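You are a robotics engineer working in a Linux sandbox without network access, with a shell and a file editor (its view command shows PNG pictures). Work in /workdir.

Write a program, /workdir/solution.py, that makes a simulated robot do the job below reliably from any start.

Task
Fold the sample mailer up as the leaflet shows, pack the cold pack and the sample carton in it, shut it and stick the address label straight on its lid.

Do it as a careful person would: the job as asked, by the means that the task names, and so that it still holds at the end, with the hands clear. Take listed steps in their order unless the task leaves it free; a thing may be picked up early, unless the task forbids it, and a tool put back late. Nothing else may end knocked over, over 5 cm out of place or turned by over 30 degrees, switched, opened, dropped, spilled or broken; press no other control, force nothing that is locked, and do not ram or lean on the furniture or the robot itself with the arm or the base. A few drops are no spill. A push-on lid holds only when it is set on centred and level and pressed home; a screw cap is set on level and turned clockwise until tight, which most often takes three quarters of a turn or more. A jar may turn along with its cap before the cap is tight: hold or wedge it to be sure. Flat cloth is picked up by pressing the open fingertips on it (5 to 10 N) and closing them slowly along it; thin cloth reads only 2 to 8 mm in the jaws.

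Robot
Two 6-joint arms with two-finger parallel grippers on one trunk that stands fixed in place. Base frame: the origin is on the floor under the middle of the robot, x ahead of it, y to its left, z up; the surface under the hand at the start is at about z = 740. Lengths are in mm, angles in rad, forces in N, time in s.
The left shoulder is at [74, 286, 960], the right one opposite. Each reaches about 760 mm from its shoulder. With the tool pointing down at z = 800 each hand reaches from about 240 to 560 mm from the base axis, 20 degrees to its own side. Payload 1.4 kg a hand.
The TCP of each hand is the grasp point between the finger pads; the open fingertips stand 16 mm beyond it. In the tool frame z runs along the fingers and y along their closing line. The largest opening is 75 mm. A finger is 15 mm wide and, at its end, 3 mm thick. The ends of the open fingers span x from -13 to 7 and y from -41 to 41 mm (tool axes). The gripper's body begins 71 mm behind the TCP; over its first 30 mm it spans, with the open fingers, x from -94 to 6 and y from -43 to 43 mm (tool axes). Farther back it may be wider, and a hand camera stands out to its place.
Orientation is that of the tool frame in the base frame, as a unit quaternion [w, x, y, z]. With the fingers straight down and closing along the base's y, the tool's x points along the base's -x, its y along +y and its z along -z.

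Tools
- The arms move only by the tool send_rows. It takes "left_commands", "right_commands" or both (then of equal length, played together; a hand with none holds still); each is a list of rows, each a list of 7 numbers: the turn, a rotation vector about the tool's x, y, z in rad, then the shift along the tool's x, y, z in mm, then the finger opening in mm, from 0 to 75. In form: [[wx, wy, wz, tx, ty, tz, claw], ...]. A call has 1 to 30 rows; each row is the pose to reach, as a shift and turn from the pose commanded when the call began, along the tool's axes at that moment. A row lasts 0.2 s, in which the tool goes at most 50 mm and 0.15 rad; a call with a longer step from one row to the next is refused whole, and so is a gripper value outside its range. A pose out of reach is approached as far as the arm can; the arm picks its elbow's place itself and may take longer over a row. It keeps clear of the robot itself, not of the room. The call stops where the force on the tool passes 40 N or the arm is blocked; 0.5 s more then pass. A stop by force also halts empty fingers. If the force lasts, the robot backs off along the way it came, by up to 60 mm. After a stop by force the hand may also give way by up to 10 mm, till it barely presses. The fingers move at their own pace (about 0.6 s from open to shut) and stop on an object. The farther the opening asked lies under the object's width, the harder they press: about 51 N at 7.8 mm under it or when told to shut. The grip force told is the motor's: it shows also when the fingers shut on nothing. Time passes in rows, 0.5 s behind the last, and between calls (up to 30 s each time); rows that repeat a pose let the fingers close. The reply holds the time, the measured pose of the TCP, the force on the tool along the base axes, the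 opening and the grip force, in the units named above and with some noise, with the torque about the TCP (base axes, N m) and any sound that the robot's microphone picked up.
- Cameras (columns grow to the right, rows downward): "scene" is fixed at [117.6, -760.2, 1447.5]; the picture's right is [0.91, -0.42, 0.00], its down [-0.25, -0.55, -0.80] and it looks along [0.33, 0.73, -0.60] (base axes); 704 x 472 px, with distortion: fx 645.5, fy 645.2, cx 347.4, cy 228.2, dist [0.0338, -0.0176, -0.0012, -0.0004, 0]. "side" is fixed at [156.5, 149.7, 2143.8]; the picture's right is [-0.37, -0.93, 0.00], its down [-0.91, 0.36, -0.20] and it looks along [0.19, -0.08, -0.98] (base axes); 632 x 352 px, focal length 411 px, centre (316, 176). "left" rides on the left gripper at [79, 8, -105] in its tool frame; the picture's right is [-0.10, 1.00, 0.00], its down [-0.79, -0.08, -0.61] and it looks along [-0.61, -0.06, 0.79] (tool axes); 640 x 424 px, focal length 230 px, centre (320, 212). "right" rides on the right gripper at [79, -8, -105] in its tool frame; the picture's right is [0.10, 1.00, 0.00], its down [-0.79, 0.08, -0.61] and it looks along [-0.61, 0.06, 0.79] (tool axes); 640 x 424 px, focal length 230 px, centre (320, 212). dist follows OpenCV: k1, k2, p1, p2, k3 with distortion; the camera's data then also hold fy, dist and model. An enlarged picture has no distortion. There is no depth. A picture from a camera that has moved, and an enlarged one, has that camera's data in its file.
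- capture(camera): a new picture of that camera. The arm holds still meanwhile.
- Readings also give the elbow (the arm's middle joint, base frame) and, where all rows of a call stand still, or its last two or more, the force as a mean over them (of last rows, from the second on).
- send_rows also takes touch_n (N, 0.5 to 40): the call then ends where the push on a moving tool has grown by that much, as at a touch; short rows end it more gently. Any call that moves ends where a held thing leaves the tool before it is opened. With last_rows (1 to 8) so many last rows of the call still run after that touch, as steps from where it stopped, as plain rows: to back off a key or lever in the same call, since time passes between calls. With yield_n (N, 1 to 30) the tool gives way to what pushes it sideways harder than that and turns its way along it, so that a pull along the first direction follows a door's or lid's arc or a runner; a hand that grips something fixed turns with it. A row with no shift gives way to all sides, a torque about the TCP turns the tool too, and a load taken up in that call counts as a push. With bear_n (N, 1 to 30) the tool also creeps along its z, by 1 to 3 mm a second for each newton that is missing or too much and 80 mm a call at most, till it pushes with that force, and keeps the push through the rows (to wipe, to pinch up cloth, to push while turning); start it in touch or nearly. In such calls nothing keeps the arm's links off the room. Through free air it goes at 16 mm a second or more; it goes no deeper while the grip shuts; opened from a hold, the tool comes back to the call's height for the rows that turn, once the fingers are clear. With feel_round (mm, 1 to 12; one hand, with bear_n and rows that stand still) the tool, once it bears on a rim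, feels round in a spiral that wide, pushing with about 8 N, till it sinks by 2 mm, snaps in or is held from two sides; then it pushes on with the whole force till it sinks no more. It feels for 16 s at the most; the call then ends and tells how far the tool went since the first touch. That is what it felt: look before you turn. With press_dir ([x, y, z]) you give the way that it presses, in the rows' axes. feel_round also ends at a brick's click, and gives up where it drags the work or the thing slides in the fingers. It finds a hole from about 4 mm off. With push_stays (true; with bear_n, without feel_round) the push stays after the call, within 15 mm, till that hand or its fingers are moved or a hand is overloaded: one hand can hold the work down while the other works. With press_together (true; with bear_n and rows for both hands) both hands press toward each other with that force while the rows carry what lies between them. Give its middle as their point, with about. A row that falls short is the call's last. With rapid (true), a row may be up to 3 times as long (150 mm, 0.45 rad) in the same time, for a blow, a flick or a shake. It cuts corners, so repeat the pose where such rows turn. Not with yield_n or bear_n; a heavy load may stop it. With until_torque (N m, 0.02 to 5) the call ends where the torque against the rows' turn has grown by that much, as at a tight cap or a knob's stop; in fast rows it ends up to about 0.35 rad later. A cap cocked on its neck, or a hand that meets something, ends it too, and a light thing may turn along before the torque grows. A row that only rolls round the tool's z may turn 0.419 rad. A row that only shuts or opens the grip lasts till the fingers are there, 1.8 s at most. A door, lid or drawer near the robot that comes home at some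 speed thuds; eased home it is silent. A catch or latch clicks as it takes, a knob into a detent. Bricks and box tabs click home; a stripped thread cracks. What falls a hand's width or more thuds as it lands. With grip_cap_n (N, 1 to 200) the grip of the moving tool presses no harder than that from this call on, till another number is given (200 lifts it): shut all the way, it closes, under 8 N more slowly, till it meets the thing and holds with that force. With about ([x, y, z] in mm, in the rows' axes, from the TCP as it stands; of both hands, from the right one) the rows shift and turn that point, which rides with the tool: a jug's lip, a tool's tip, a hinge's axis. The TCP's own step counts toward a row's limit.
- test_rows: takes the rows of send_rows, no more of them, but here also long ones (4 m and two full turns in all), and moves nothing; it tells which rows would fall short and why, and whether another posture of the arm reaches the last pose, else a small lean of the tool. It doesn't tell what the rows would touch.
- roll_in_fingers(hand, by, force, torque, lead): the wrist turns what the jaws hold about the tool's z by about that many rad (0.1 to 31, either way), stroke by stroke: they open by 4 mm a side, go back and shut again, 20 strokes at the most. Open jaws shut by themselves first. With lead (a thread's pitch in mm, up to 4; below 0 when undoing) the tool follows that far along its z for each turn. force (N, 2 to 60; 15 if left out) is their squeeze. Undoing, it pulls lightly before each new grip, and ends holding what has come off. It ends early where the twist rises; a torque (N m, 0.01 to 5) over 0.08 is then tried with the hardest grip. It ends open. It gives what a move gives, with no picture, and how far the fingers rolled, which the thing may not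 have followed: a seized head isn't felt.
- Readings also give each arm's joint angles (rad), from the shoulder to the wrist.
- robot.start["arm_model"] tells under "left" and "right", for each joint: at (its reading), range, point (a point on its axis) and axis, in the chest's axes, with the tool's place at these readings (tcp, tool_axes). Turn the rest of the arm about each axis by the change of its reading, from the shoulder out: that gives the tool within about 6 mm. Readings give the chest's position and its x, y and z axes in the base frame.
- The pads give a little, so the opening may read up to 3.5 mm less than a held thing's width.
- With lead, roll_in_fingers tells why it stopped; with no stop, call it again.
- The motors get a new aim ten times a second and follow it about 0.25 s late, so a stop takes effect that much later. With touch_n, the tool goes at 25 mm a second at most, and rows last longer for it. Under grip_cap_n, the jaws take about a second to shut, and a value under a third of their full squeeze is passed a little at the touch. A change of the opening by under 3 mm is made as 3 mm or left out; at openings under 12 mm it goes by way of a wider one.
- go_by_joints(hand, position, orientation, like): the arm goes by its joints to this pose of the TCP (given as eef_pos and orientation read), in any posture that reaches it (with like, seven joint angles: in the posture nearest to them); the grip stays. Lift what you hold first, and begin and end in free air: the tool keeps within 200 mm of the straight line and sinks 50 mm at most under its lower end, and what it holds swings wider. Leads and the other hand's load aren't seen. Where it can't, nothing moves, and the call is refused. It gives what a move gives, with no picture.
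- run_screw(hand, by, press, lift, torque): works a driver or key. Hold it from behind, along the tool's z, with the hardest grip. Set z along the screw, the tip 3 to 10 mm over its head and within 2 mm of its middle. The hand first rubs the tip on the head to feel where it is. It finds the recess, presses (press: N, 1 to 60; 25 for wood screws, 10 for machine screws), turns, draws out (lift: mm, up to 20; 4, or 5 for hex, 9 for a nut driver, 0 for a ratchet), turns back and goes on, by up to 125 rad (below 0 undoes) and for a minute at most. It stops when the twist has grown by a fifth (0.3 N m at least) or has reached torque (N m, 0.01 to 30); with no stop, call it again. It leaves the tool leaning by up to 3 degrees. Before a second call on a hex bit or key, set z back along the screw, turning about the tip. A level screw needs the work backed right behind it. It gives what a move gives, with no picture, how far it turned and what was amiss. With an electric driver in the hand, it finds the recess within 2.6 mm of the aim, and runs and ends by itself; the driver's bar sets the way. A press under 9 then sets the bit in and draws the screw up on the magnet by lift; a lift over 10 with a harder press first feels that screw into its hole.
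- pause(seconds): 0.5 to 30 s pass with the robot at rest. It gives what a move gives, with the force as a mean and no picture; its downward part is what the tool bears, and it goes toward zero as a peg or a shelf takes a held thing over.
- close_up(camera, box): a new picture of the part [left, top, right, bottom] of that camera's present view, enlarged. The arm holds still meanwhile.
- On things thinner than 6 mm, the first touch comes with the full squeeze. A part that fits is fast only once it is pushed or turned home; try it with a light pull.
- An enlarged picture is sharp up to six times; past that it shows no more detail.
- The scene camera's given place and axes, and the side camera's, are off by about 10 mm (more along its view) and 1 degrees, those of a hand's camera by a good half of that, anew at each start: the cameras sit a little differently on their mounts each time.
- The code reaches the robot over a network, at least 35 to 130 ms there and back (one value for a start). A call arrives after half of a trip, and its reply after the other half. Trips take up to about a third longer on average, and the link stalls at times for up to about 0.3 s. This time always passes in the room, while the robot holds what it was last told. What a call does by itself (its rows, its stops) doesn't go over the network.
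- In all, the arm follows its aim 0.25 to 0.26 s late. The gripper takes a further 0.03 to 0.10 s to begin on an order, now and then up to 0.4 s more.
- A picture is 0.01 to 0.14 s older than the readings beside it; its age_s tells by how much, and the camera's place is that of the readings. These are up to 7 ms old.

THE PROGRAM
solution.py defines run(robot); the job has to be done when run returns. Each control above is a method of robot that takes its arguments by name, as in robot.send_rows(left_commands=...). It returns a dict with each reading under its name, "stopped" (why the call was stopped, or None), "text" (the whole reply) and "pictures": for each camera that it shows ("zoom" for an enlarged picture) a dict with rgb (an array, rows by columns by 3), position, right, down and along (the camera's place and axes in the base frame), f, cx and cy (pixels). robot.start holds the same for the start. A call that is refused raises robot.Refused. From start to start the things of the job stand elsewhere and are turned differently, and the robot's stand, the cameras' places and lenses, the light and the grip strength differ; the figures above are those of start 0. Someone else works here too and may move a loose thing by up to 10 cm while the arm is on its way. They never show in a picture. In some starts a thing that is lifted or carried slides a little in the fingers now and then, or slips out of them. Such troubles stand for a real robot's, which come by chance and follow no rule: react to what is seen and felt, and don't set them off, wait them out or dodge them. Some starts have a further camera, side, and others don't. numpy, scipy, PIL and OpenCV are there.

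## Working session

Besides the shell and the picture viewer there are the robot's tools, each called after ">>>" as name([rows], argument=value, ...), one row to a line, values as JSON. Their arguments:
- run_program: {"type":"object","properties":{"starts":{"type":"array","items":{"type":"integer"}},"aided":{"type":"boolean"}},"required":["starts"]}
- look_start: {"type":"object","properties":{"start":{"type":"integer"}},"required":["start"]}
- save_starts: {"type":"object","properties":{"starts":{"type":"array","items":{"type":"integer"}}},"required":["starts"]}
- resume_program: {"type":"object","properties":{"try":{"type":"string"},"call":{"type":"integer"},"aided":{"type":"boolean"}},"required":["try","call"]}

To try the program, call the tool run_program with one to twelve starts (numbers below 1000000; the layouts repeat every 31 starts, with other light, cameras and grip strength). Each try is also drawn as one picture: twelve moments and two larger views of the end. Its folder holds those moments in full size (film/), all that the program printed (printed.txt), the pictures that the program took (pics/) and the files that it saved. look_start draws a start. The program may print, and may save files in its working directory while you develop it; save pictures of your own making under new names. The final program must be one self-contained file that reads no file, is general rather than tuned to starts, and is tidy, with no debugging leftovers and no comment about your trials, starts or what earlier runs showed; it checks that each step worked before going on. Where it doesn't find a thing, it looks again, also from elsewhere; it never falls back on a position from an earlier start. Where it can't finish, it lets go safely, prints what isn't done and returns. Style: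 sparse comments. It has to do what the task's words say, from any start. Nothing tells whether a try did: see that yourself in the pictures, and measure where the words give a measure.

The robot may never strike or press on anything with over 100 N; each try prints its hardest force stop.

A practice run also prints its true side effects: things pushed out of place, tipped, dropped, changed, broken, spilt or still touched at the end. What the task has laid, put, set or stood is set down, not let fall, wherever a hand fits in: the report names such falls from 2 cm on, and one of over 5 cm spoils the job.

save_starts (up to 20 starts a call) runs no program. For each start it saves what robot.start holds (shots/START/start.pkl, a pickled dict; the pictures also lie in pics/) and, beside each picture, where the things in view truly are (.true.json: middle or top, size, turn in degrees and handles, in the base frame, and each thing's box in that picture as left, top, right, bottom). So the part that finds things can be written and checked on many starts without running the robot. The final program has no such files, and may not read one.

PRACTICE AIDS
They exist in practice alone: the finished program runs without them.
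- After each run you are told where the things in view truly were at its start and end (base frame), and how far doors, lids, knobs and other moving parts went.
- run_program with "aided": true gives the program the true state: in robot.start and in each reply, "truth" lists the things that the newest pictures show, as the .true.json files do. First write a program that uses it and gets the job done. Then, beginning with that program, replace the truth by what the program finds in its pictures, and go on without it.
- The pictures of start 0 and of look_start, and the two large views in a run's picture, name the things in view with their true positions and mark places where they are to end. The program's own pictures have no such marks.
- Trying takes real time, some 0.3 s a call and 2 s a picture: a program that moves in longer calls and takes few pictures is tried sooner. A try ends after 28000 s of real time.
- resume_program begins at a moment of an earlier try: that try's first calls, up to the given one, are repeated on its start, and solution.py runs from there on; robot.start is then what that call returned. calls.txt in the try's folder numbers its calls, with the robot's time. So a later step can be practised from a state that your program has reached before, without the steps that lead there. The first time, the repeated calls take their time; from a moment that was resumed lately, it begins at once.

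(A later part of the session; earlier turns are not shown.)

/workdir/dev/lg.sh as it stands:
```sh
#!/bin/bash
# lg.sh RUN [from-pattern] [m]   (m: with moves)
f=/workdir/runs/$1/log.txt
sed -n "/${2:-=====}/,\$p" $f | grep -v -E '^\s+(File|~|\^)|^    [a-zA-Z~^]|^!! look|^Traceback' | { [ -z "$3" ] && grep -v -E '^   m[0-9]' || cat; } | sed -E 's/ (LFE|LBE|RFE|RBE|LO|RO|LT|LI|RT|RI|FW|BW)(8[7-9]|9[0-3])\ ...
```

>>> run_program(starts=[1,9,20,13], aided=true)

```text
start 1: the program ran to its end; ended at 1200 s after 644 calls; force stops 0; side effects: none; picture: runs/094_start1/film.png
truly, at the start (base frame, mm): sample mailer middle [504.0, 105.0, 741.0], turned -164.0 degrees; cold pack middle [574.0, 336.0, 749.0], turned -133.0 degrees; sample mailer inside top [505.0, 102.0, 743.0], turned -164.0 degrees; sample carton middle [437.0, 335.0, 749.0], turned -13.0 degrees; address label middle [543.0, -312.0, 816.0], turned -119.0 degrees; sample mailer right inner wall middle [322.0, 54.0, 741.0], turned to 0.0 degrees (shut 90.0, open 0.0); sample mailer right wall top middle [355.0, 64.0, 741.0], turned to 0.0 degrees (shut 90.0, open 0.0); sample mailer right back ear middle [421.0, -10.0, 741.0], turned to 0.0 degrees (shut 90.0, open 0.0); sample mailer right outer wall middle [388.0, 73.0, 741.0], turned to -0.0 degrees (shut 90.0, open 0.0); sample mailer right lid wing middle [456.0, -95.0, 741.0], turned to 0.0 degrees (shut 90.0, open 0.0); sample mailer right front ear middle [373.0, 161.0, 741.0], turned to -0.0 degrees (shut 90.0, open 0.0); sample mailer back wall middle [528.0, 18.0, 741.0], turned to -0.0 degrees (shut 90.0, open 0.0); sample mailer lid middle [552.0, -67.0, 741.0], turned to -0.0 degrees (shut 90.0, open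 0.0); sample mailer tuck flap middle [575.0, -149.0, 741.0], turned to -0.0 degrees (shut 90.0, open 0.0); sample mailer front wall middle [479.0, 192.0, 741.0], turned to 0.0 degrees (shut 90.0, open 0.0); sample mailer left lid wing middle [649.0, -41.0, 741.0], turned to 0.0 degrees (shut 90.0, open 0.0)
truly, at the end (base frame, mm): sample mailer middle [393.0, 76.0, 741.0], turned -77.0 degrees; cold pack middle [404.0, 40.0, 752.0], turned -169.0 degrees; sample mailer inside top [397.0, 77.0, 743.0], turned -77.0 degrees; sample carton middle [389.0, 109.0, 752.0], turned 13.0 degrees; address label middle [543.0, -312.0, 816.0], turned -119.0 degrees; sample mailer left wall top middle [373.0, 159.0, 804.0], turned to 90.5 degrees (shut 90.0, open 0.0); sample mailer left outer wall middle [373.0, 162.0, 773.0], turned to 89.6 degrees (shut 90.0, open 0.0); sample mailer left lid wing middle [373.0, 145.0, 791.0], turned to 103.2 degrees (shut 90.0, open 0.0); sample mailer left inner wall middle [374.0, 155.0, 773.0], turned to 88.9 degrees (shut 90.0, open 0.0); label feeder middle [597.0, -341.0, 777.0], turned -119.0 degrees
truly, parts that move: sample mailer right inner wall turns from 90 (shut) to 0 (open) degrees: 0 at the start, 0 to 108 on the way, 89.3 at the end; sample mailer right wall top turns from 90 (shut) to 0 (open) degrees: 0 at the start, -0.3 to 99.4 on the way, 90 at the end; sample mailer right back ear turns from 90 (shut) to 0 (open) degrees: 0 at the start, -41.6 to 172 on the way, 90.1 at the end; sample mailer right outer wall turns from 90 (shut) to 0 (open) degrees: -0 at the start, -0 to 90.5 on the way, 89.6 at the end; sample mailer right lid wing turns from 90 (shut) to 0 (open) degrees: 0 at the start, -0.4 to 172 on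 the way, 101.9 at the end; sample mailer right front ear turns from 90 (shut) to 0 (open) degrees: -0 at the start, -0 to 172 on the way, 90 at the end; sample mailer back wall turns from 90 (shut) to 0 (open) degrees: -0 at the start, -4 to 151.3 on the way, 90.9 at the end; sample mailer lid turns from 90 (shut) to 0 (open) degrees: -0 at the start, -3.5 to 80 on the way, 79.8 at the end
[365] failed stand_back_left gaps 60.2 2.2 FW91 BW78 LFE95 LBE91 LO4 LT-2 LI-2 RFE97 RBE95 RO6 RT-4 RI-5
[426] stop in roll_side<roll_sides stopped in row 6 (right hand): the held thing left the tool; the commanded pose is now the measured one
[490] stop in bring_over<pack stopped in row 13 (left hand): the held thing left the tool; the commanded pose is now the measured one
[636] stop in lookout<shut_lid stopped in row 10 (left hand): the arm was blocked (arm near the other arm); the commanded pose is now the mea
[639] lookout ['right hand : row 3 (row 3: the arm would meet the other arm; short by 8.0 mm and 0.105 rad)']
ENDED in 8 shutting the lid: Trouble('the right hand was stopped on its way') calls 644 pics 208 1781s

start 9: the program ran to its end; ended at 1643 s after 887 calls; force stops 1, the hardest at 86 N; side effects: none; picture: runs/094_start9/film.png
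truly, at the start (base frame, mm): sample mailer middle [426.0, 170.0, 741.0], turned 2.0 degrees; cold pack middle [593.0, 321.0, 749.0], turned 45.0 degrees; sample mailer inside top [426.0, 174.0, 743.0], turned 2.0 degrees; sample carton middle [472.0, 583.0, 749.0], turned 51.0 degrees; address label middle [582.0, -142.0, 816.0], turned -130.0 degrees; sample mailer left lid wing middle [318.0, 346.0, 741.0], turned to 0.0 degrees (shut 90.0, open 0.0); sample mailer left front ear middle [319.0, 76.0, 741.0], turned to -0.0 degrees (shut 90.0, open 0.0); sample mailer left back ear middle [311.0, 255.0, 741.0], turned to 0.0 degrees (shut 90.0, open 0.0); sample mailer lid middle [418.0, 349.0, 741.0], turned to -0.0 degrees (shut 90.0, open 0.0); sample mailer back wall middle [422.0, 261.0, 741.0], turned to -0.0 degrees (shut 90.0, open 0.0); sample mailer left outer wall middle [306.0, 165.0, 741.0], turned to -0.0 degrees (shut 90.0, open 0.0); sample mailer left wall top middle [271.0, 164.0, 741.0], turned to -0.0 degrees (shut 90.0, open 0.0); sample mailer front wall middle [430.0, 80.0, 741.0], turned to 0.0 degrees (shut 90.0, open 0.0); sample mailer left inner wall middle [237.0, 162.0, 741.0], turned to -0.0 degrees (shut 90.0, open 0.0); sample mailer tuck flap middle [415.0, 435.0, 741.0], turned to -0.0 degrees (shut 90.0, open 0.0); sample mailer right lid wing middle [519.0, 354.0, 741.0], turned to 0.0 degrees (shut 90.0, open 0.0)
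truly, at the end (base frame, mm): sample mailer middle [345.0, 53.0, 741.0], turned -93.0 degrees; cold pack middle [345.0, 12.0, 752.0], turned -3.0 degrees; sample mailer inside top [349.0, 53.0, 743.0], turned -93.0 degrees; sample carton middle [352.0, 72.0, 752.0], turned 4.0 degrees; address label middle [583.0, -142.0, 816.0], turned -130.0 degrees; sample mailer left wall top middle [350.0, 138.0, 805.0], turned to 88.7 degrees (shut 90.0, open 0.0); sample mailer left front ear middle [317.0, 140.0, 772.0], turned to 89.5 degrees (shut 90.0, open 0.0); sample mailer left outer wall middle [350.0, 142.0, 773.0], turned to 89.6 degrees (shut 90.0, open 0.0); sample mailer left inner wall middle [350.0, 135.0, 774.0], turned to 90.6 degrees (shut 90.0, open 0.0); sample mailer left lid wing middle [350.0, 131.0, 779.0], turned to 89.1 degrees (shut 90.0, open 0.0); sample mailer left back ear middle [382.0, 137.0, 771.0], turned to 89.5 degrees (shut 90.0, open 0.0)
truly, parts that move: sample mailer left lid wing turns from 90 (shut) to 0 (open) degrees: 0 at the start, -0.1 to 172 on the way, 89.1 at the end; sample mailer left front ear turns from 90 (shut) to 0 (open) degrees: -0 at the start, -0 to 172 on the way, 89.5 at the end; sample mailer left back ear turns from 90 (shut) to 0 (open) degrees: 0 at the start, -28.2 to 172 on the way, 89.5 at the end; sample mailer lid turns from 90 (shut) to 0 (open) degrees: -0 at the start, -8.9 to 91.2 on the way, 90.9 at the end; sample mailer back wall turns from 90 (shut) to 0 (open) degrees: -0 at the start, -0.6 to 148.1 on the way, 91.2 at the end; sample mailer left outer wall turns from 90 (shut) to 0 (open) degrees: -0 at the start, -5.6 to 90.6 on the way, 89.6 at the end; sample mailer left wall top turns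 from 90 (shut) to 0 (open) degrees: -0 at the start, -0 to 90.7 on the way, 88.7 at the end; sample mailer front wall turns from 90 (shut) to 0 (open) degrees: 0 at the start, 0 to 90.9 on the way, 89.2 at the end
[207] miss take_ear something is in the left hand's way
[669] failed fold_flaps gaps 60.0 59.7 FW90 BW86 LID9 LFE84 LBE84 LO90 LT103 LI83 LW25 RFE83 RBE92 RO89 RT90 RI96 RW9
[759] stop in shut_lid<run stopped in row 12 (left hand): the held thing left the tool; the commanded pose is now the measured one
[789] failed shut_lid gaps 60.4 60.0 FW89 BW93 LID82 TK89 LFE85 LBE86 LO90 LT92 LI94 LW90 RFE76 RBE91 RO90 RT90 RI96 RW90
[831] failed shut_lid gaps 60.4 59.7 FW89 BW91 LID81 TK88 LFE86 LBE86 LO90 LT93 LI94 LW88 RFE82 RBE91 RO90 RT91 RI96 RW89
[866] stop in shut_lid<run stopped in row 8 (left hand): the force on the tool passed its limit at 86 N (the readings are from after the 
[867] failed hold_left gaps 0.0 59.7 FW89 BW90 LID83 TK85 LFE85 LBE86 LO90 LT93 LI93 LW90 RFE82 RBE91 RO90 RT91 RI96 RW90
[883] failed shut_lid gaps 59.7 59.7 FW89 BW91 LID83 TK86 LFE85 LBE86 LO90 LT95 LI92 LW89 RFE83 RBE91 RO90 RT91 RI95 RW89
ENDED in 8 shutting the lid: Trouble('the lid does not shut') calls 887 pics 305 2468s

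start 20: the program ran to its end; ended at 1346 s after 713 calls; force stops 0; side effects: none; picture: runs/094_start20/film.png
truly, at the start (base frame, mm): sample mailer middle [343.0, 57.0, 741.0], turned -73.0 degrees; cold pack middle [351.0, 457.0, 749.0], turned -21.0 degrees; sample mailer inside top [347.0, 58.0, 743.0], turned -73.0 degrees; sample carton middle [505.0, 362.0, 749.0], turned -180.0 degrees; address label middle [302.0, -342.0, 816.0], turned -54.0 degrees; label feeder middle [352.0, -306.0, 777.0], turned -54.0 degrees; sample mailer left wall top middle [297.0, 205.0, 741.0], turned to 0.0 degrees (shut 90.0, open 0.0); sample mailer left inner wall middle [287.0, 237.0, 741.0], turned to 0.0 degrees (shut 90.0, open 0.0); sample mailer left outer wall middle [308.0, 171.0, 741.0], turned to -0.0 degrees (shut 90.0, open 0.0); sample mailer left back ear middle [395.0, 189.0, 741.0], turned to 0.0 degrees (shut 90.0, open 0.0); sample mailer left front ear middle [225.0, 136.0, 741.0], turned to -0.0 degrees (shut 90.0, open 0.0); sample mailer left lid wing middle [485.0, 206.0, 741.0], turned to 0.0 degrees (shut 90.0, open 0.0); sample mailer back wall middle [430.0, 84.0, 741.0], turned to -0.0 degrees (shut 90.0, open 0.0); sample mailer front wall middle [257.0, 30.0, 741.0], turned to 0.0 degrees (shut 90.0, open 0.0); sample mailer lid middle [515.0, 110.0, 741.0], turned to -0.0 degrees (shut 90.0, open 0.0); sample mailer right back ear middle [461.0, -23.0, 741.0], turned to 0.0 degrees (shut 90.0, open 0.0)
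truly, at the end (base frame, mm): sample mailer middle [428.0, 135.0, 741.0], turned -61.0 degrees; cold pack middle [448.0, 106.0, 752.0], turned 28.0 degrees; sample mailer inside top [431.0, 137.0, 743.0], turned -61.0 degrees; sample carton middle [418.0, 166.0, 752.0], turned -152.0 degrees; address label middle [387.0, -319.0, 816.0], turned -119.0 degrees; label feeder middle [354.0, -317.0, 777.0], turned -58.0 degrees; sample mailer left wall top middle [386.0, 210.0, 805.0], turned to 89.6 degrees (shut 90.0, open 0.0); sample mailer left outer wall middle [385.0, 213.0, 773.0], turned to 89.6 degrees (shut 90.0, open 0.0); sample mailer left front ear middle [358.0, 194.0, 771.0], turned to 90.0 degrees (shut 90.0, open 0.0); sample mailer left inner wall middle [388.0, 207.0, 774.0], turned to 89.7 degrees (shut 90.0, open 0.0); sample mailer left back ear middle [415.0, 226.0, 772.0], turned to 90.0 degrees (shut 90.0, open 0.0); sample mailer left lid wing middle [394.0, 199.0, 781.0], turned to 103.1 degrees (shut 90.0, open 0.0); sample mailer lid middle [429.0, 136.0, 804.0], turned to 91.1 degrees (shut 90.0, open 0.0); sample mailer tuck flap middle [379.0, 108.0, 775.0], turned to 88.5 degrees (shut 90.0, open 0.0); sample mailer front wall middle [376.0, 107.0, 773.0], turned to 90.7 degrees (shut 90.0, open 0.0); sample mailer back wall middle [479.0, 164.0, 773.0], turned to 89.7 degrees (shut 90.0, open 0.0)
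truly, parts that move: sample mailer left wall top turns from 90 (shut) to 0 (open) degrees: 0 at the start, 0 to 91.2 on the way, 89.6 at the end; sample mailer left inner wall turns from 90 (shut) to 0 (open) degrees: 0 at the start, 0 to 111.6 on the way, 89.7 at the end; sample mailer left outer wall turns from 90 (shut) to 0 (open) degrees: -0 at the start, -5.8 to 90.7 on the way, 89.6 at the end; sample mailer left back ear turns from 90 (shut) to 0 (open) degrees: 0 at the start, -30 to 172 on the way, 90 at the end; sample mailer left front ear turns from 90 (shut) to 0 (open) degrees: -0 at the start, -0 to 172 on the way, 90 at the end; sample mailer left lid wing turns from 90 (shut) to 0 (open) degrees: 0 at the start, 0 to 172 on the way, 103.1 at the end; sample mailer back wall turns from 90 (shut) to 0 (open) degrees: -0 at the start, -0.6 to 148.7 on the way, 89.7 at the end; sample mailer front wall turns from 90 (shut) to 0 (open) degrees: 0 at the start, 0 to 90.9 on the way, 90.7 at the end
[397] stop in roll_side<roll_sides stopped in row 6 (right hand): the held thing left the tool; the commanded pose is now the measured one
[591] failed shut_lid gaps 60.5 59.5 FW90 BW90 LID81 TK90 LFE81 LBE81 LO89 LT83 LI92 LW90 RFE84 RBE91 RO90 RT89 RI97 RW90
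[665] stop in peel_label<lay_label stopped in row 9 (right hand): the held thing left the tool; the commanded pose is now the measured one
[684] failed lay_label gaps 59.4 40.0 FW91 BW89 LID92 TK90 LFE82 LBE81 LO89 LT93 LI94 LW89 RFE84 RBE91 RO90 RT90 RI96 RW90
ENDED in 9 sticking the label on: Trouble('the right hand does not reach [544.  94. 955.]') calls 713 pics 248 1933s

start 13: the program ran to its end; ended at 706 s after 355 calls; force stops 1, the hardest at 40 N; side effects: none; picture: runs/094_start13/film.png
truly, at the start (base frame, mm): sample mailer middle [442.0, 144.0, 741.0], turned -107.0 degrees; cold pack middle [609.0, 322.0, 749.0], turned -132.0 degrees; sample mailer inside top [446.0, 142.0, 743.0], turned -107.0 degrees; sample carton middle [422.0, 481.0, 749.0], turned 92.0 degrees; address label middle [547.0, -182.0, 816.0], turned -103.0 degrees; sample mailer left front ear middle [390.0, 276.0, 741.0], turned to -0.0 degrees (shut 90.0, open 0.0); sample mailer left outer wall middle [478.0, 258.0, 741.0], turned to -0.0 degrees (shut 90.0, open 0.0); sample mailer right inner wall middle [386.0, -37.0, 741.0], turned to 0.0 degrees (shut 90.0, open 0.0); sample mailer front wall middle [356.0, 171.0, 741.0], turned to 0.0 degrees (shut 90.0, open 0.0); sample mailer right front ear middle [324.0, 64.0, 741.0], turned to -0.0 degrees (shut 90.0, open 0.0); sample mailer left wall top middle [489.0, 291.0, 741.0], turned to 0.0 degrees (shut 90.0, open 0.0); sample mailer right wall top middle [396.0, -4.0, 741.0], turned to 0.0 degrees (shut 90.0, open 0.0); sample mailer left inner wall middle [499.0, 324.0, 741.0], turned to 0.0 degrees (shut 90.0, open 0.0); sample mailer right outer wall middle [407.0, 29.0, 741.0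], turned to -0.0 degrees (shut 90.0, open 0.0); sample mailer left back ear middle [561.0, 223.0, 741.0], turned to 0.0 degrees (shut 90.0, open 0.0); sample mailer right back ear middle [494.0, 11.0, 741.0], turned to 0.0 degrees (shut 90.0, open 0.0)
truly, at the end (base frame, mm): sample mailer middle [415.0, 214.0, 742.0], turned -90.0 degrees; cold pack middle [560.0, 519.0, 749.0], turned -110.0 degrees; sample mailer inside top [419.0, 214.0, 743.0], turned -90.0 degrees; sample carton middle [421.0, 486.0, 749.0], turned 93.0 degrees; address label middle [547.0, -182.0, 816.0], turned -103.0 degrees; sample mailer left front ear middle [338.0, 325.0, 766.0], turned to -0.0 degrees (shut 90.0, open 0.0); sample mailer left inner wall middle [414.0, 403.0, 742.0], turned to 0.9 degrees (shut 90.0, open 0.0); sample mailer left wall top middle [414.0, 369.0, 742.0], turned to 0.6 degrees (shut 90.0, open 0.0); sample mailer left outer wall middle [414.0, 334.0, 741.0], turned to -0.0 degrees (shut 90.0, open 0.0); sample mailer front wall middle [338.0, 213.0, 767.0], turned to 54.6 degrees (shut 90.0, open 0.0); sample mailer left lid wing middle [518.0, 315.0, 854.0], turned to 1.3 degrees (shut 90.0, open 0.0); sample mailer left back ear middle [485.0, 325.0, 769.0], turned to -1.9 degrees (shut 90.0, open 0.0); sample mailer lid middle [519.0, 214.0, 853.0], turned to -0.4 degrees (shut 90.0, open 0.0); sample mailer back wall middle [486.0, 214.0, 771.0], turned to 68.2 degrees (shut 90.0, open 0.0); sample mailer tuck flap middle [551.0, 214.0, 932.0], turned to -0.0 degrees (shut 90.0, open 0.0); sample mailer right front ear middle [352.0, 107.0, 775.0], turned to 36.8 degrees (shut 90.0, open 0.0)
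truly, parts that move: sample mailer left front ear turns from 90 (shut) to 0 (open) degrees: -0 at the start, -0 to -0 on the way, -0 at the end; sample mailer left outer wall turns from 90 (shut) to 0 (open) degrees: -0 at the start, -8.4 to 1.2 on the way, -0 at the end; sample mailer right inner wall turns from 90 (shut) to 0 (open) degrees: 0 at the start, 0 to 0.3 on the way, 0.1 at the end; sample mailer front wall turns from 90 (shut) to 0 (open) degrees: 0 at the start, 0 to 94.2 on the way, 54.6 at the end; sample mailer right front ear turns from 90 (shut) to 0 (open) degrees: -0 at the start, -0 to 65.9 on the way, 36.8 at the end; sample mailer left wall top turns from 90 (shut) to 0 (open) degrees: 0 at the start, 0 to 4.4 on the way, 0.6 at the end; sample mailer right wall top turns from 90 (shut) to 0 (open) degrees: 0 at the start, -0.3 to 0.3 on the way, 0.3 at the end; sample mailer left inner wall turns from 90 (shut) to 0 (open) degrees: 0 at the start, 0 to 1.3 on the way, 0.9 at the end
[260] stop in take_front<raise_walls stopped in row 2 (left hand): the force on the tool passed its limit at 40 N (the readings are from after the 
[320] failed fold_ear_right_front gaps 2.6 60.2 FW94 BW65 LBE-2 LO2 RBE88 RO3 RT-4 RI-5
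[334] failed fold_ear_right_front gaps 2.6 59.3 FW94 BW65 LID-2 LBE-2 RFE-2 RBE88 RO2 RT-2 RI-4
[348] failed fold_ear_right_front gaps 2.6 59.8 FW94 BW65 LBE-2 RFE-2 RBE88 RO2 RT-2 RI-4
ENDED in 4 folding the ears in: Trouble('an ear does not stay in') calls 355 pics 109 1043s
```

```bash
cd /workdir; dev/lg.sh 094_start13 '> crease_back' m | sed -E 's/ dq.*//' | cut -c1-180 | head -110; grep -E "^sites|edge" runs/094_start13/log.txt
```

```text
> crease_back 228
 m229 crease_back l [-411 -131 200] lag [-2 1 1] F [0 0 0] g60
 m230 crease_back r [-184 0 48] lag [0 -3 -1] F [0 0 0] g0
 look 234 lies_still share 0.82 moved (-1.3 -0.1 -0.1) err (-0.1 -0.7 -0.2) | FW37 BW53
 m235 crease_back r [-184 0 15] lag [1 1 -1] F [0 0 0] g0
 m236 crease_back r [-184 0 3] lag [2 4 7] F [0 0 -25] g0
 m237 crease_back l [-176 125 40] lag [1 0 3] F [0 0 0] g0
 m238 crease_back l [-66 125 40] lag [2 -3 0] F [0 0 0] g0
 m239 crease_back l [-66 74 61] lag [1 5 5] F [0 -3 -1] g0
 m240 crease_back l [-66 45 60] lag [4 3 6] F [0 -3 -3] g0
 m241 crease_back l [-66 24 50] lag [3 -6 -4] F [1 -2 -4] g0
 m242 crease_back l [-66 11 36] lag [4 3 8] F [2 -6 -16] g0
 m243 crease_back l [-66 9 33] lag [4 3 6] F [2 -7 -19] g0
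 m244 crease_back l [-66 9 33] lag [4 3 8] F [2 -7 -18] g0
 m246 release_back l [-196 96 120] lag [-1 -1 -2] F [0 0 0] g0
 m247 release_back r [-184 0 73] lag [-2 1 3] F [0 0 0] g0
 m248 lookout l [-101 -7 215] lag [0 1 -1] F [0 0 0] g60
 m249 lookout r [-91 -32 215] lag [0 1 3] F [0 0 0] g60
 look 253 release_back share 0.80 moved (-1.3 -14.9 4.1) err (0.5 -0.2 0.1) | LBE-2 RBE-13
> take_front_left 253
 m254 take_front r [-496 -311 200] lag [-1 0 -2] F [0 0 0] g60
 m255 take_front l [-83 -102 75] lag [0 2 1] F [0 0 0] g49
 look 258 lies_still le sc si share 0.80 moved (-0.2 0.1 -0.1) err (0.3 -0.3 -0.1) | FW37 LBE-2
 m259 take_front l [-42 -96 19] lag [0 -1 0] F [0 0 0] g49
!! stop in take_front<raise_walls stopped in row 2 (left hand): the force on the tool passed its limit at 40 N (the readings are from after the 
 m261 take_front l [-21 -67 43] lag [0 0 0] F [0 0 -4] g9
 m262 take_front l [-42 -59 33] lag [-14 2 -6] F [0 0 -6] g3
 m264 lookout r [-91 -32 215] lag [-2 0 1] F [0 0 0] g60
 look 268 raise_walls share 0.79 moved (13.0 -0.5 -0.1) err (1.0 -0.6 -0.0) | BW78 LBE-2
CK 4 call 268 pics 84
===== 4 folding the ears in
 m269 shove r [-483 -309 200] lag [0 0 0] F [0 0 0] g60
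 m271 shove l [-177 -17 44] lag [-3 15 3] F [0 0 0] g2
 m274 settle 3 [13.7 6.6 3.5] [11.9 6.2 2.6]
 m275 shove l [-41 -60 39] lag [-5 15 1] F [0 0 -12] g2
 m276 lookout r [-121 -50 200] lag [-2 1 1] F [0 0 0] g60
 look 280 shove share 0.81 moved (7.7 -16.7 -0.4) err (1.6 0.6 0.1) | BW78 LBE-2
 m281 shove r [-663 -166 200] lag [3 1 0] F [0 0 0] g60
 m282 shove l [-51 -44 43] lag [-6 16 2] F [0 0 0] g2
 m285 settle 3 [15.9 6.1 1.9] [14.6 4. 2.6]
 m286 shove l [-43 -60 38] lag [-4 19 0] F [0 0 -12] g2
 m287 lookout r [-121 -50 200] lag [0 1 1] F [0 0 0] g60
 look 291 shove share 0.82 moved (2.4 -19.9 0.0) err (1.5 0.3 0.1) | FW94 BW78 LBE-2
 m292 move_on l [-46 -41 38] lag [-4 18 0] F [0 0 -12] g3
> fold_ear_right_back 292
 m293 fold_ear r [-153 108 68] lag [-2 2 4] F [0 0 0] g0
 m294 fold_ear r [-103 108 4] lag [3 0 0] F [0 0 0] g0
 m295 fold_ear r [-123 42 18] lag [1 1 2] F [1 -1 0] g0
 m296 fold_ear r [-82 20 22] lag [-4 -3 -4] F [2 1 0] g0
 m297 fold_ear r [-56 31 15] lag [0 -10 -9] F [1 2 0] g0
 m298 fold_ear r [-44 48 11] lag [2 -7 -3] F [0 2 -1] g0
 m299 fold_ear r [-44 48 11] lag [2 4 6] F [1 2 -1] g0
 m300 fold_ear r [-44 48 11] lag [2 3 7] F [1 2 -1] g0
 m301 fold_ear r [-144 9 81] lag [-4 -4 -2] F [0 0 0] g0
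 m302 lookout r [-135 -16 200] lag [-1 -3 -2] F [0 0 0] g60
 look 306 fold_ear share 0.83 moved (-0.8 -0.4 0.3) err (0.9 -1.2 -0.1) | FW94 BW64 LBE-2
> fold_ear_right_front 306
 m307 fold_ear r [-156 -89 94] lag [1 0 4] F [0 0 0] g0
 m308 fold_ear r [-114 -96 21] lag [1 2 0] F [0 0 0] g0
 m309 fold_ear r [-123 -37 17] lag [0 10 -3] F [1 1 0] g0
 m310 fold_ear r [-83 -15 15] lag [15 18 10] F [3 0 -1] g0
 m311 fold_ear r [-58 -24 16] lag [33 11 12] F [5 -4 -1] g0
 m312 fold_ear r [-46 -39 17] lag [43 -1 14] F [3 -6 -1] g0
 m313 fold_ear r [-46 -39 17] lag [40 2 14] F [3 -7 -1] g0
 m314 fold_ear r [-46 -39 17] lag [39 3 14] F [3 -7 -1] g0
 m315 fold_ear r [-139 -26 81] lag [-4 -4 -3] F [0 0 0] g0
 m316 lookout r [-135 -16 200] lag [0 -2 1] F [0 0 0] g60
 look 320 fold_ear share 0.83 moved (-5.9 6.2 4.1) err (0.8 -0.9 -0.0) | BW65 LBE-2 RFE53 | off RFE-54
!! failed fold_ear_right_front gaps 2.6 60.2 FW94 BW65 LBE-2 LO2 RO3 RT-4 RI-5
> fold_ear_right_front 320
 m321 fold_ear r [-156 -90 93] lag [0 0 1] F [0 0 0] g0
 m322 fold_ear r [-114 -97 21] lag [1 -1 0] F [0 0 0] g0
 m323 fold_ear r [-123 -38 17] lag [-3 -3 -3] F [1 1 0] g0
 m324 fold_ear r [-83 -16 16] lag [22 20 13] F [2 -1 0] g0
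 m325 fold_ear r [-58 -24 16] lag [40 14 13] F [5 -3 0] g0
 m326 fold_ear r [-46 -39 17] lag [48 5 14] F [3 -6 -2] g0
 m327 fold_ear r [-46 -39 17] lag [42 11 14] F [3 -7 -2] g0
 m328 fold_ear r [-46 -39 17] lag [42 12 14] F [3 -7 -2] g0
 m329 fold_ear r [-139 -26 81] lag [-1 -3 -1] F [0 0 0] g0
 m330 lookout r [-121 -50 200] lag [-1 -1 0] F [0 0 0] g59
 look 334 fold_ear share 0.86 moved (-0.2 0.7 -0.1) err (0.8 -0.4 -0.0) | BW65 LBE-2 RFE59 | off RFE-61
!! failed fold_ear_right_front gaps 2.6 59.3 FW94 BW65 LID-2 LBE-2 RFE-2 RO2 RT-2 RI-4
> fold_ear_right_front 334
 m335 fold_ear r [-155 -91 93] lag [0 -1 1] F [0 0 0] g0
 m336 fold_ear r [-113 -99 21] lag [-1 1 0] F [0 0 0] g0
 m337 fold_ear r [-123 -38 17] lag [-4 -3 -4] F [1 1 0] g0
 m338 fold_ear r [-83 -16 16] lag [20 15 13] F [2 0 0] g0
 m339 fold_ear r [-58 -24 16] lag [38 7 13] F [4 -3 0] g0
 m340 fold_ear r [-46 -39 17] lag [44 2 14] F [3 -6 -2] g0
 m341 fold_ear r [-46 -39 17] lag [39 13 14] F [3 -7 -2] g0
 m342 fold_ear r [-46 -39 17] lag [37 18 14] F [3 -7 -2] g0
 m343 fold_ear r [-139 -26 81] lag [-2 -3 -2] F [0 0 0] g0
 m344 lookout r [-121 -50 200] lag [0 -1 -1] F [0 0 0] g60
 look 348 fold_ear share 0.86 moved (-0.2 0.2 -0.1) err (0.7 -0.2 0.2) | BW65 LBE-2 RFE66 | off RFE-67
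!! failed fold_ear_right_front gaps 2.6 59.8 FW94 BW65 LBE-2 RFE-2 RO2 RT-2 RI-4
<run_path>.Trouble: an ear does not stay in

 snap end 349 (-0.7 0.2 -0.2) BW65 LBE-2 RFE65
 m350 withdraw l [-77 -41 87] lag [7 17 8] F [0 0 0] g40
 m351 withdraw r [-660 -224 200] lag [0 1 -1] F [0 0 0] g60
 m354 withdraw l [-277 -154 200] lag [-2 2 -2] F [0 0 0] g75
 m355 withdraw r [-660 -224 200] lag [-1 -1 1] F [0 0 0] g75
ENDED in 4 folding the ears in: Trouble('an ear does not stay in')
leaflet (794 256 7.5) edge (330 -246 1.5)
sites (432 90 -80.0) (432 90 -80.0) (432 90 -86.0) (418 200 -90.0) (425 130 -80.0) (425 140 -90.0) (418 110 -90.0)
```

```bash
cd /workdir; dev/lg.sh 094_start1 '===== 6' m | sed -E 's/ dq.*//' | cut -c1-180 | head -170; grep -E "^sites|edge" runs/094_start1/log.txt
```

```text
===== 6 packing
 m476 find r [-501 -259 200] lag [-1 0 -2] F [0 0 0] g60
 m477 find l [-316 216 119] lag [0 0 4] F [0 0 0] g60
 sight 478 find cold pack (608 435 57.1) true (606 433 -123.3) z749 tilt 0
 m479 pick l [-322 279 43] lag [-3 -1 4] F [0 0 0] g75
 m482 settle 3 [-1.1 3.1 3.8] [-0. 0.7 -1.2]
 sight 483 pick cold pack (606 433 57.1) true (606 433 -123.3) z749 tilt 0
 m484 pick l [-322 279 3] lag [1 -4 -4] F [0 0 0] g75
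 m487 settle 3 [-4.2 -1.8 -4.1] [-2.1 1. -0.4]
 m488 pick l [-322 279 3] lag [-1 -1 -1] F [0 0 0] g54
 m489 pick l [-322 279 15] lag [-2 4 2] F [0 0 0] g54
!! stop in bring_over<pack stopped in row 13 (left hand): the held thing left the tool; the commanded pose is now the measured one
 [491] bring_over ['heard: thud'] thud
 m492 bring_over l [35 1 95] lag [1 3 3] F [0 0 0] g0
 m494 lying_inside l [9 -25 135] lag [-1 2 1] F [0 0 0] g75
 look 497 lies_still le sc si share 0.74 moved (0.1 0.4 -0.3) err (0.0 0.5 -0.4) |
 m498 lying_inside l [9 -25 135] lag [1 2 1] F [0 0 0] g75
 sight 499 lying_inside cold pack none true (413 283 -144.3) z749 tilt 0
 m500 find l [-319 211 119] lag [3 0 2] F [0 0 0] g60
 sight 501 find cold pack none true (413 283 -144.3) z749 tilt 0
 m502 find l [-315 155 119] lag [-1 -2 -3] F [0 0 0] g60
 sight 503 find cold pack none true (413 283 -144.3) z749 tilt 0
 m504 find l [-323 261 119] lag [-1 1 1] F [0 0 0] g60
 sight 505 find cold pack none true (413 283 -144.3) z749 tilt 0
 m506 likely_places l [-423 -88 200] lag [-1 -1 -2] F [0 0 0] g60
 m509 find l [-212 37 119] lag [-6 0 2] F [0 0 0] g60
 sight 510 find cold pack (414 284 35.4) true (413 283 -144.3) z749 tilt 0
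 m511 pick l [-208 62 43] lag [0 1 -1] F [0 0 0] g75
 m512 settle 1 [0.9 0.4 -0.6] [-0.7 -0.1 -0.1]
 sight 513 pick cold pack (411 281 35.4) true (413 283 -144.3) z749 tilt 0
 m514 pick l [-208 62 3] lag [0 2 0] F [0 0 0] g75
 m516 settle 2 [2.4 0.6 0.4] [-0.2 0.2 0.4]
 m517 pick l [-208 62 3] lag [0 0 1] F [0 0 0] g54
 m518 pick l [-208 62 15] lag [-3 -1 -3] F [0 0 0] g54
 m519 bring_over l [35 1 95] lag [0 3 1] F [0 0 0] g54
 look 522 lies_still le sc si share 0.79 moved (0.5 1.2 -0.0) err (0.5 1.3 -0.1) |
 m524 pack l [35 7 35] lag [3 5 3] F [0 0 0] g54
 m527 settle 3 [5.3 -1.7 3. ] [1.9 -2.5 2.1]
 m528 pack l [35 11 11] lag [3 5 1] F [0 0 0] g54
 m529 pack l [35 -7 105] lag [-4 -5 -5] F [0 0 0] g59
 m530 lying_inside l [9 -25 135] lag [-1 0 -2] F [0 0 0] g75
 look 533 lies_still le sc si share 0.77 moved (-0.1 0.6 -0.2) err (-0.0 0.4 -0.2) |
 m534 lying_inside l [9 -25 135] lag [0 0 -2] F [0 0 0] g75
 sight 535 lying_inside cold pack (404 36 -169.5) true (405 33 -171.3) z752 tilt 0
 m536 find l [-327 109 120] lag [2 1 1] F [0 0 0] g60
 sight 537 find sample carton (460 415 -2.2) true (458 414 -2.3) z749 tilt 0
 m538 pick l [-327 131 43] lag [0 1 1] F [0 0 0] g75
 m541 settle 3 [1.3 0.6 1.4] [-0.7 -1.6 -0.8]
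 sight 542 pick sample carton (463 416 -2.2) true (458 414 -2.3) z749 tilt 0
 m543 pick l [-327 131 4] lag [0 3 1] F [0 0 0] g75
 m546 settle 3 [2.6 0.8 0.6] [-5.1 -1.4 -1.7]
 m547 pick l [-327 131 4] lag [-1 -5 -2] F [0 0 0] g51
 m548 pick l [-327 131 16] lag [1 -4 -3] F [0 0 0] g51
 m549 bring_over l [-30 1 93] lag [-2 0 1] F [0 0 0] g51
 look 552 lies_still le sc si share 0.80 moved (-0.3 1.8 -0.1) err (-0.0 1.6 -0.2) |
 m554 pack l [-30 16 33] lag [-1 2 0] F [0 0 0] g51
 m557 settle 3 [1.5 1.6 0.1] [-0.4 -0.6 1.3]
 m558 pack l [-30 20 9] lag [3 3 -4] F [0 0 0] g52
 m559 pack l [-30 -7 103] lag [-1 -4 -3] F [0 0 0] g57
 m560 lying_inside l [9 -25 135] lag [1 1 -1] F [0 0 0] g75
 look 563 lies_still le sc si share 0.74 moved (-0.8 3.8 -0.9) err (0.2 0.5 -0.3) |
 m564 lying_inside l [9 -25 135] lag [0 0 -2] F [0 0 0] g75
 sight 565 lying_inside sample carton (395 105 9.7) true (395 105 9.7) z752 tilt 0
CK 7 call 565 pics 180
===== 7 folding the lid's flaps
> fold_flaps 565
 m567 hold_lid r [-151 59 154] lag [1 -6 1] F [0 0 0] g40
 look 571 lies_still share 0.78 moved (-0.2 4.2 -0.8) err (0.8 0.8 -0.1) |
 m572 hold_lid r [-62 60 122] lag [4 -1 -3] F [0 0 0] g40
 m573 hold_lid r [-62 60 122] lag [2 -3 -3] F [0 0 0] g2
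 m574 lookout l [-101 -7 215] lag [0 -4 -2] F [0 0 0] g60
 look 578 hold_lid share 0.82 moved (-2.1 4.4 -0.2) err (-0.5 0.1 -0.1) |
> fold_flap 578 left tuck
 m579 fold_flap l [-105 104 238] lag [0 0 2] F [0 0 0] g75
 m580 fold_flap l [-63 119 216] lag [0 2 1] F [0 0 0] g75
 m581 fold_flap l [-50 45 162] lag [0 -12 -7] F [0 3 -5] g52
 m582 fold_flap l [-50 45 157] lag [-1 -9 -5] F [0 2 -4] g48
 gaps 47.7 2.6
> release_flap 582 left tuck
 m583 release_flap l [-109 53 236] lag [1 -4 -4] F [0 0 0] g75
 gaps 74.9 2.2
 m584 lookout l [-101 -7 215] lag [1 0 -2] F [0 0 0] g60
 look 588 fold_flaps share 0.87 moved (-1.5 0.6 1.8) err (-0.1 -0.1 0.1) | LID2 TK72 RW2
> fold_flap 588 left left wing
 m589 fold_flap l [-169 101 134] lag [1 0 2] F [0 0 0] g75
 m590 fold_flap l [-125 118 117] lag [0 0 -1] F [0 0 0] g75
 m591 fold_flap l [-43 52 116] lag [1 0 -2] F [0 0 0] g23
 m592 fold_flap l [-39 54 116] lag [4 -3 -3] F [0 0 0] g7
 gaps 6.7 2.6
 m593 fold_flaps r [-156 50 154] lag [1 -3 0] F [0 0 0] g40
 look 597 fold_flaps share 0.86 moved (7.4 0.1 1.9) err (1.1 0.7 -0.3) | TK68 LW172
> fold_flap 597 right right wing
 m598 fold_flap r [-169 103 134] lag [-2 -1 -1] F [0 0 0] g75
 m599 fold_flap r [-125 119 117] lag [-1 1 -1] F [0 0 0] g75
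 m600 fold_flap r [-43 53 116] lag [2 -1 -1] F [0 0 0] g23
 m601 fold_flap r [-39 56 116] lag [5 -2 -1] F [0 0 0] g7
 gaps 6.4 6.7
 look 605 fold_flaps share 0.88 moved (3.3 1.6 0.4) err (1.0 1.1 -0.2) | TK67 LW172 RW172
> release_flap 605 left left wing
 m606 release_flap l [-151 50 135] lag [1 -6 -1] F [0 0 0] g75
 gaps 74.6 6.4
> release_flap 606 right right wing
 m607 release_flap r [-151 50 135] lag [3 -2 2] F [0 0 0] g75
 gaps 74.6 74.6
 m608 lookout l [-101 -7 215] lag [0 -1 -2] F [0 0 0] g60
 m609 lookout r [-91 -32 215] lag [-1 2 3] F [0 0 0] g60
 look 613 fold_flaps share 0.87 moved (-6.2 2.2 -1.6) err (0.0 0.3 -0.1) | TK67 LW103 RW102
CK 8 call 613 pics 204
===== 8 shutting the lid
> shut_lid 613
 m614 shut_lid l [-428 -80 200] lag [-1 1 1] F [0 0 0] g60
 m615 shut_lid r [-86 -25 111] lag [1 -1 1] F [0 0 0] g0
 look 618 lies_still ri sc si share 0.86 moved (0.2 -0.2 0.0) err (0.2 -0.0 -0.0) | TK67 LW103 RW102
 m619 shut_lid r [-86 -25 78] lag [1 0 2] F [0 0 0] g0
 m620 shut_lid r [-86 -25 66] lag [1 -2 6] F [0 0 -12] g0
 m621 shut_lid l [-34 37 212] lag [-5 -3 2] F [0 0 0] g75
 m622 shut_lid l [-22 37 163] lag [1 -4 0] F [0 0 0] g75
 m624 shut_lid l [-22 -35 147] lag [-1 -1 -2] F [0 0 0] g75
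 m625 shut_lid l [-24 -28 133] lag [-1 -3 -1] F [0 0 0] g75
 m628 settle 3 [-3.5 -0. -1.1] [-1.4 1.2 -0.4]
 m629 shut_lid l [-23 -32 123] lag [-2 -1 -3] F [0 0 0] g69
 m630 shut_lid l [-21 -13 113] lag [1 8 -1] F [0 0 0] g32
 m631 shut_lid l [-22 -34 86] lag [-1 3 -2] F [0 0 -1] g32
 m632 shut_lid l [-21 -59 89] lag [1 -10 0] F [0 -1 -3] g70
 m633 shut_lid l [-22 -66 66] lag [1 -11 -9] F [0 0 -10] g75
 m634 shut_lid l [-22 -66 96] lag [1 -1 2] F [0 0 0] g75
 m635 shut_lid r [-86 -25 96] lag [-1 -1 -4] F [0 0 0] g0
!! stop in lookout<shut_lid stopped in row 10 (left hand): the arm was blocked (arm near the other arm); the commanded pose is now the mea
 m637 lookout r [-110 -19 154] lag [0 0 0] F [0 0 0] g60
 [639] lookout ['right hand out of reach, approached as far as the arm can: row 3 (row 3: the arm would meet the other arm; short by 8.0 mm and 0.105 rad)'] 
 m639 lookout r [-116 -18 164] lag [0 0 0] F [0 0 0] g60
<run_path>.Trouble: the right hand was stopped on its way

 snap end 640 (-0.1 -0.1 0.0) LID80 TK98 LW103 RW102
 m642 withdraw l [-428 -80 200] lag [0 0 -1] F [0 0 0] g75
 m644 withdraw r [-489 -288 200] lag [-2 2 -1] F [0 0 0] g75
ENDED in 8 shutting the lid: Trouble('the right hand was stopped on its way')
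leaflet (794 4 6.0) edge (294 2 0.0)
sites (440 20 -83.0) (440 20 -83.0) (440 20 -83.0) (410 30 -90.0) (410 30 -90.0) (410 30 -90.0) (395 70 -80.0)
```

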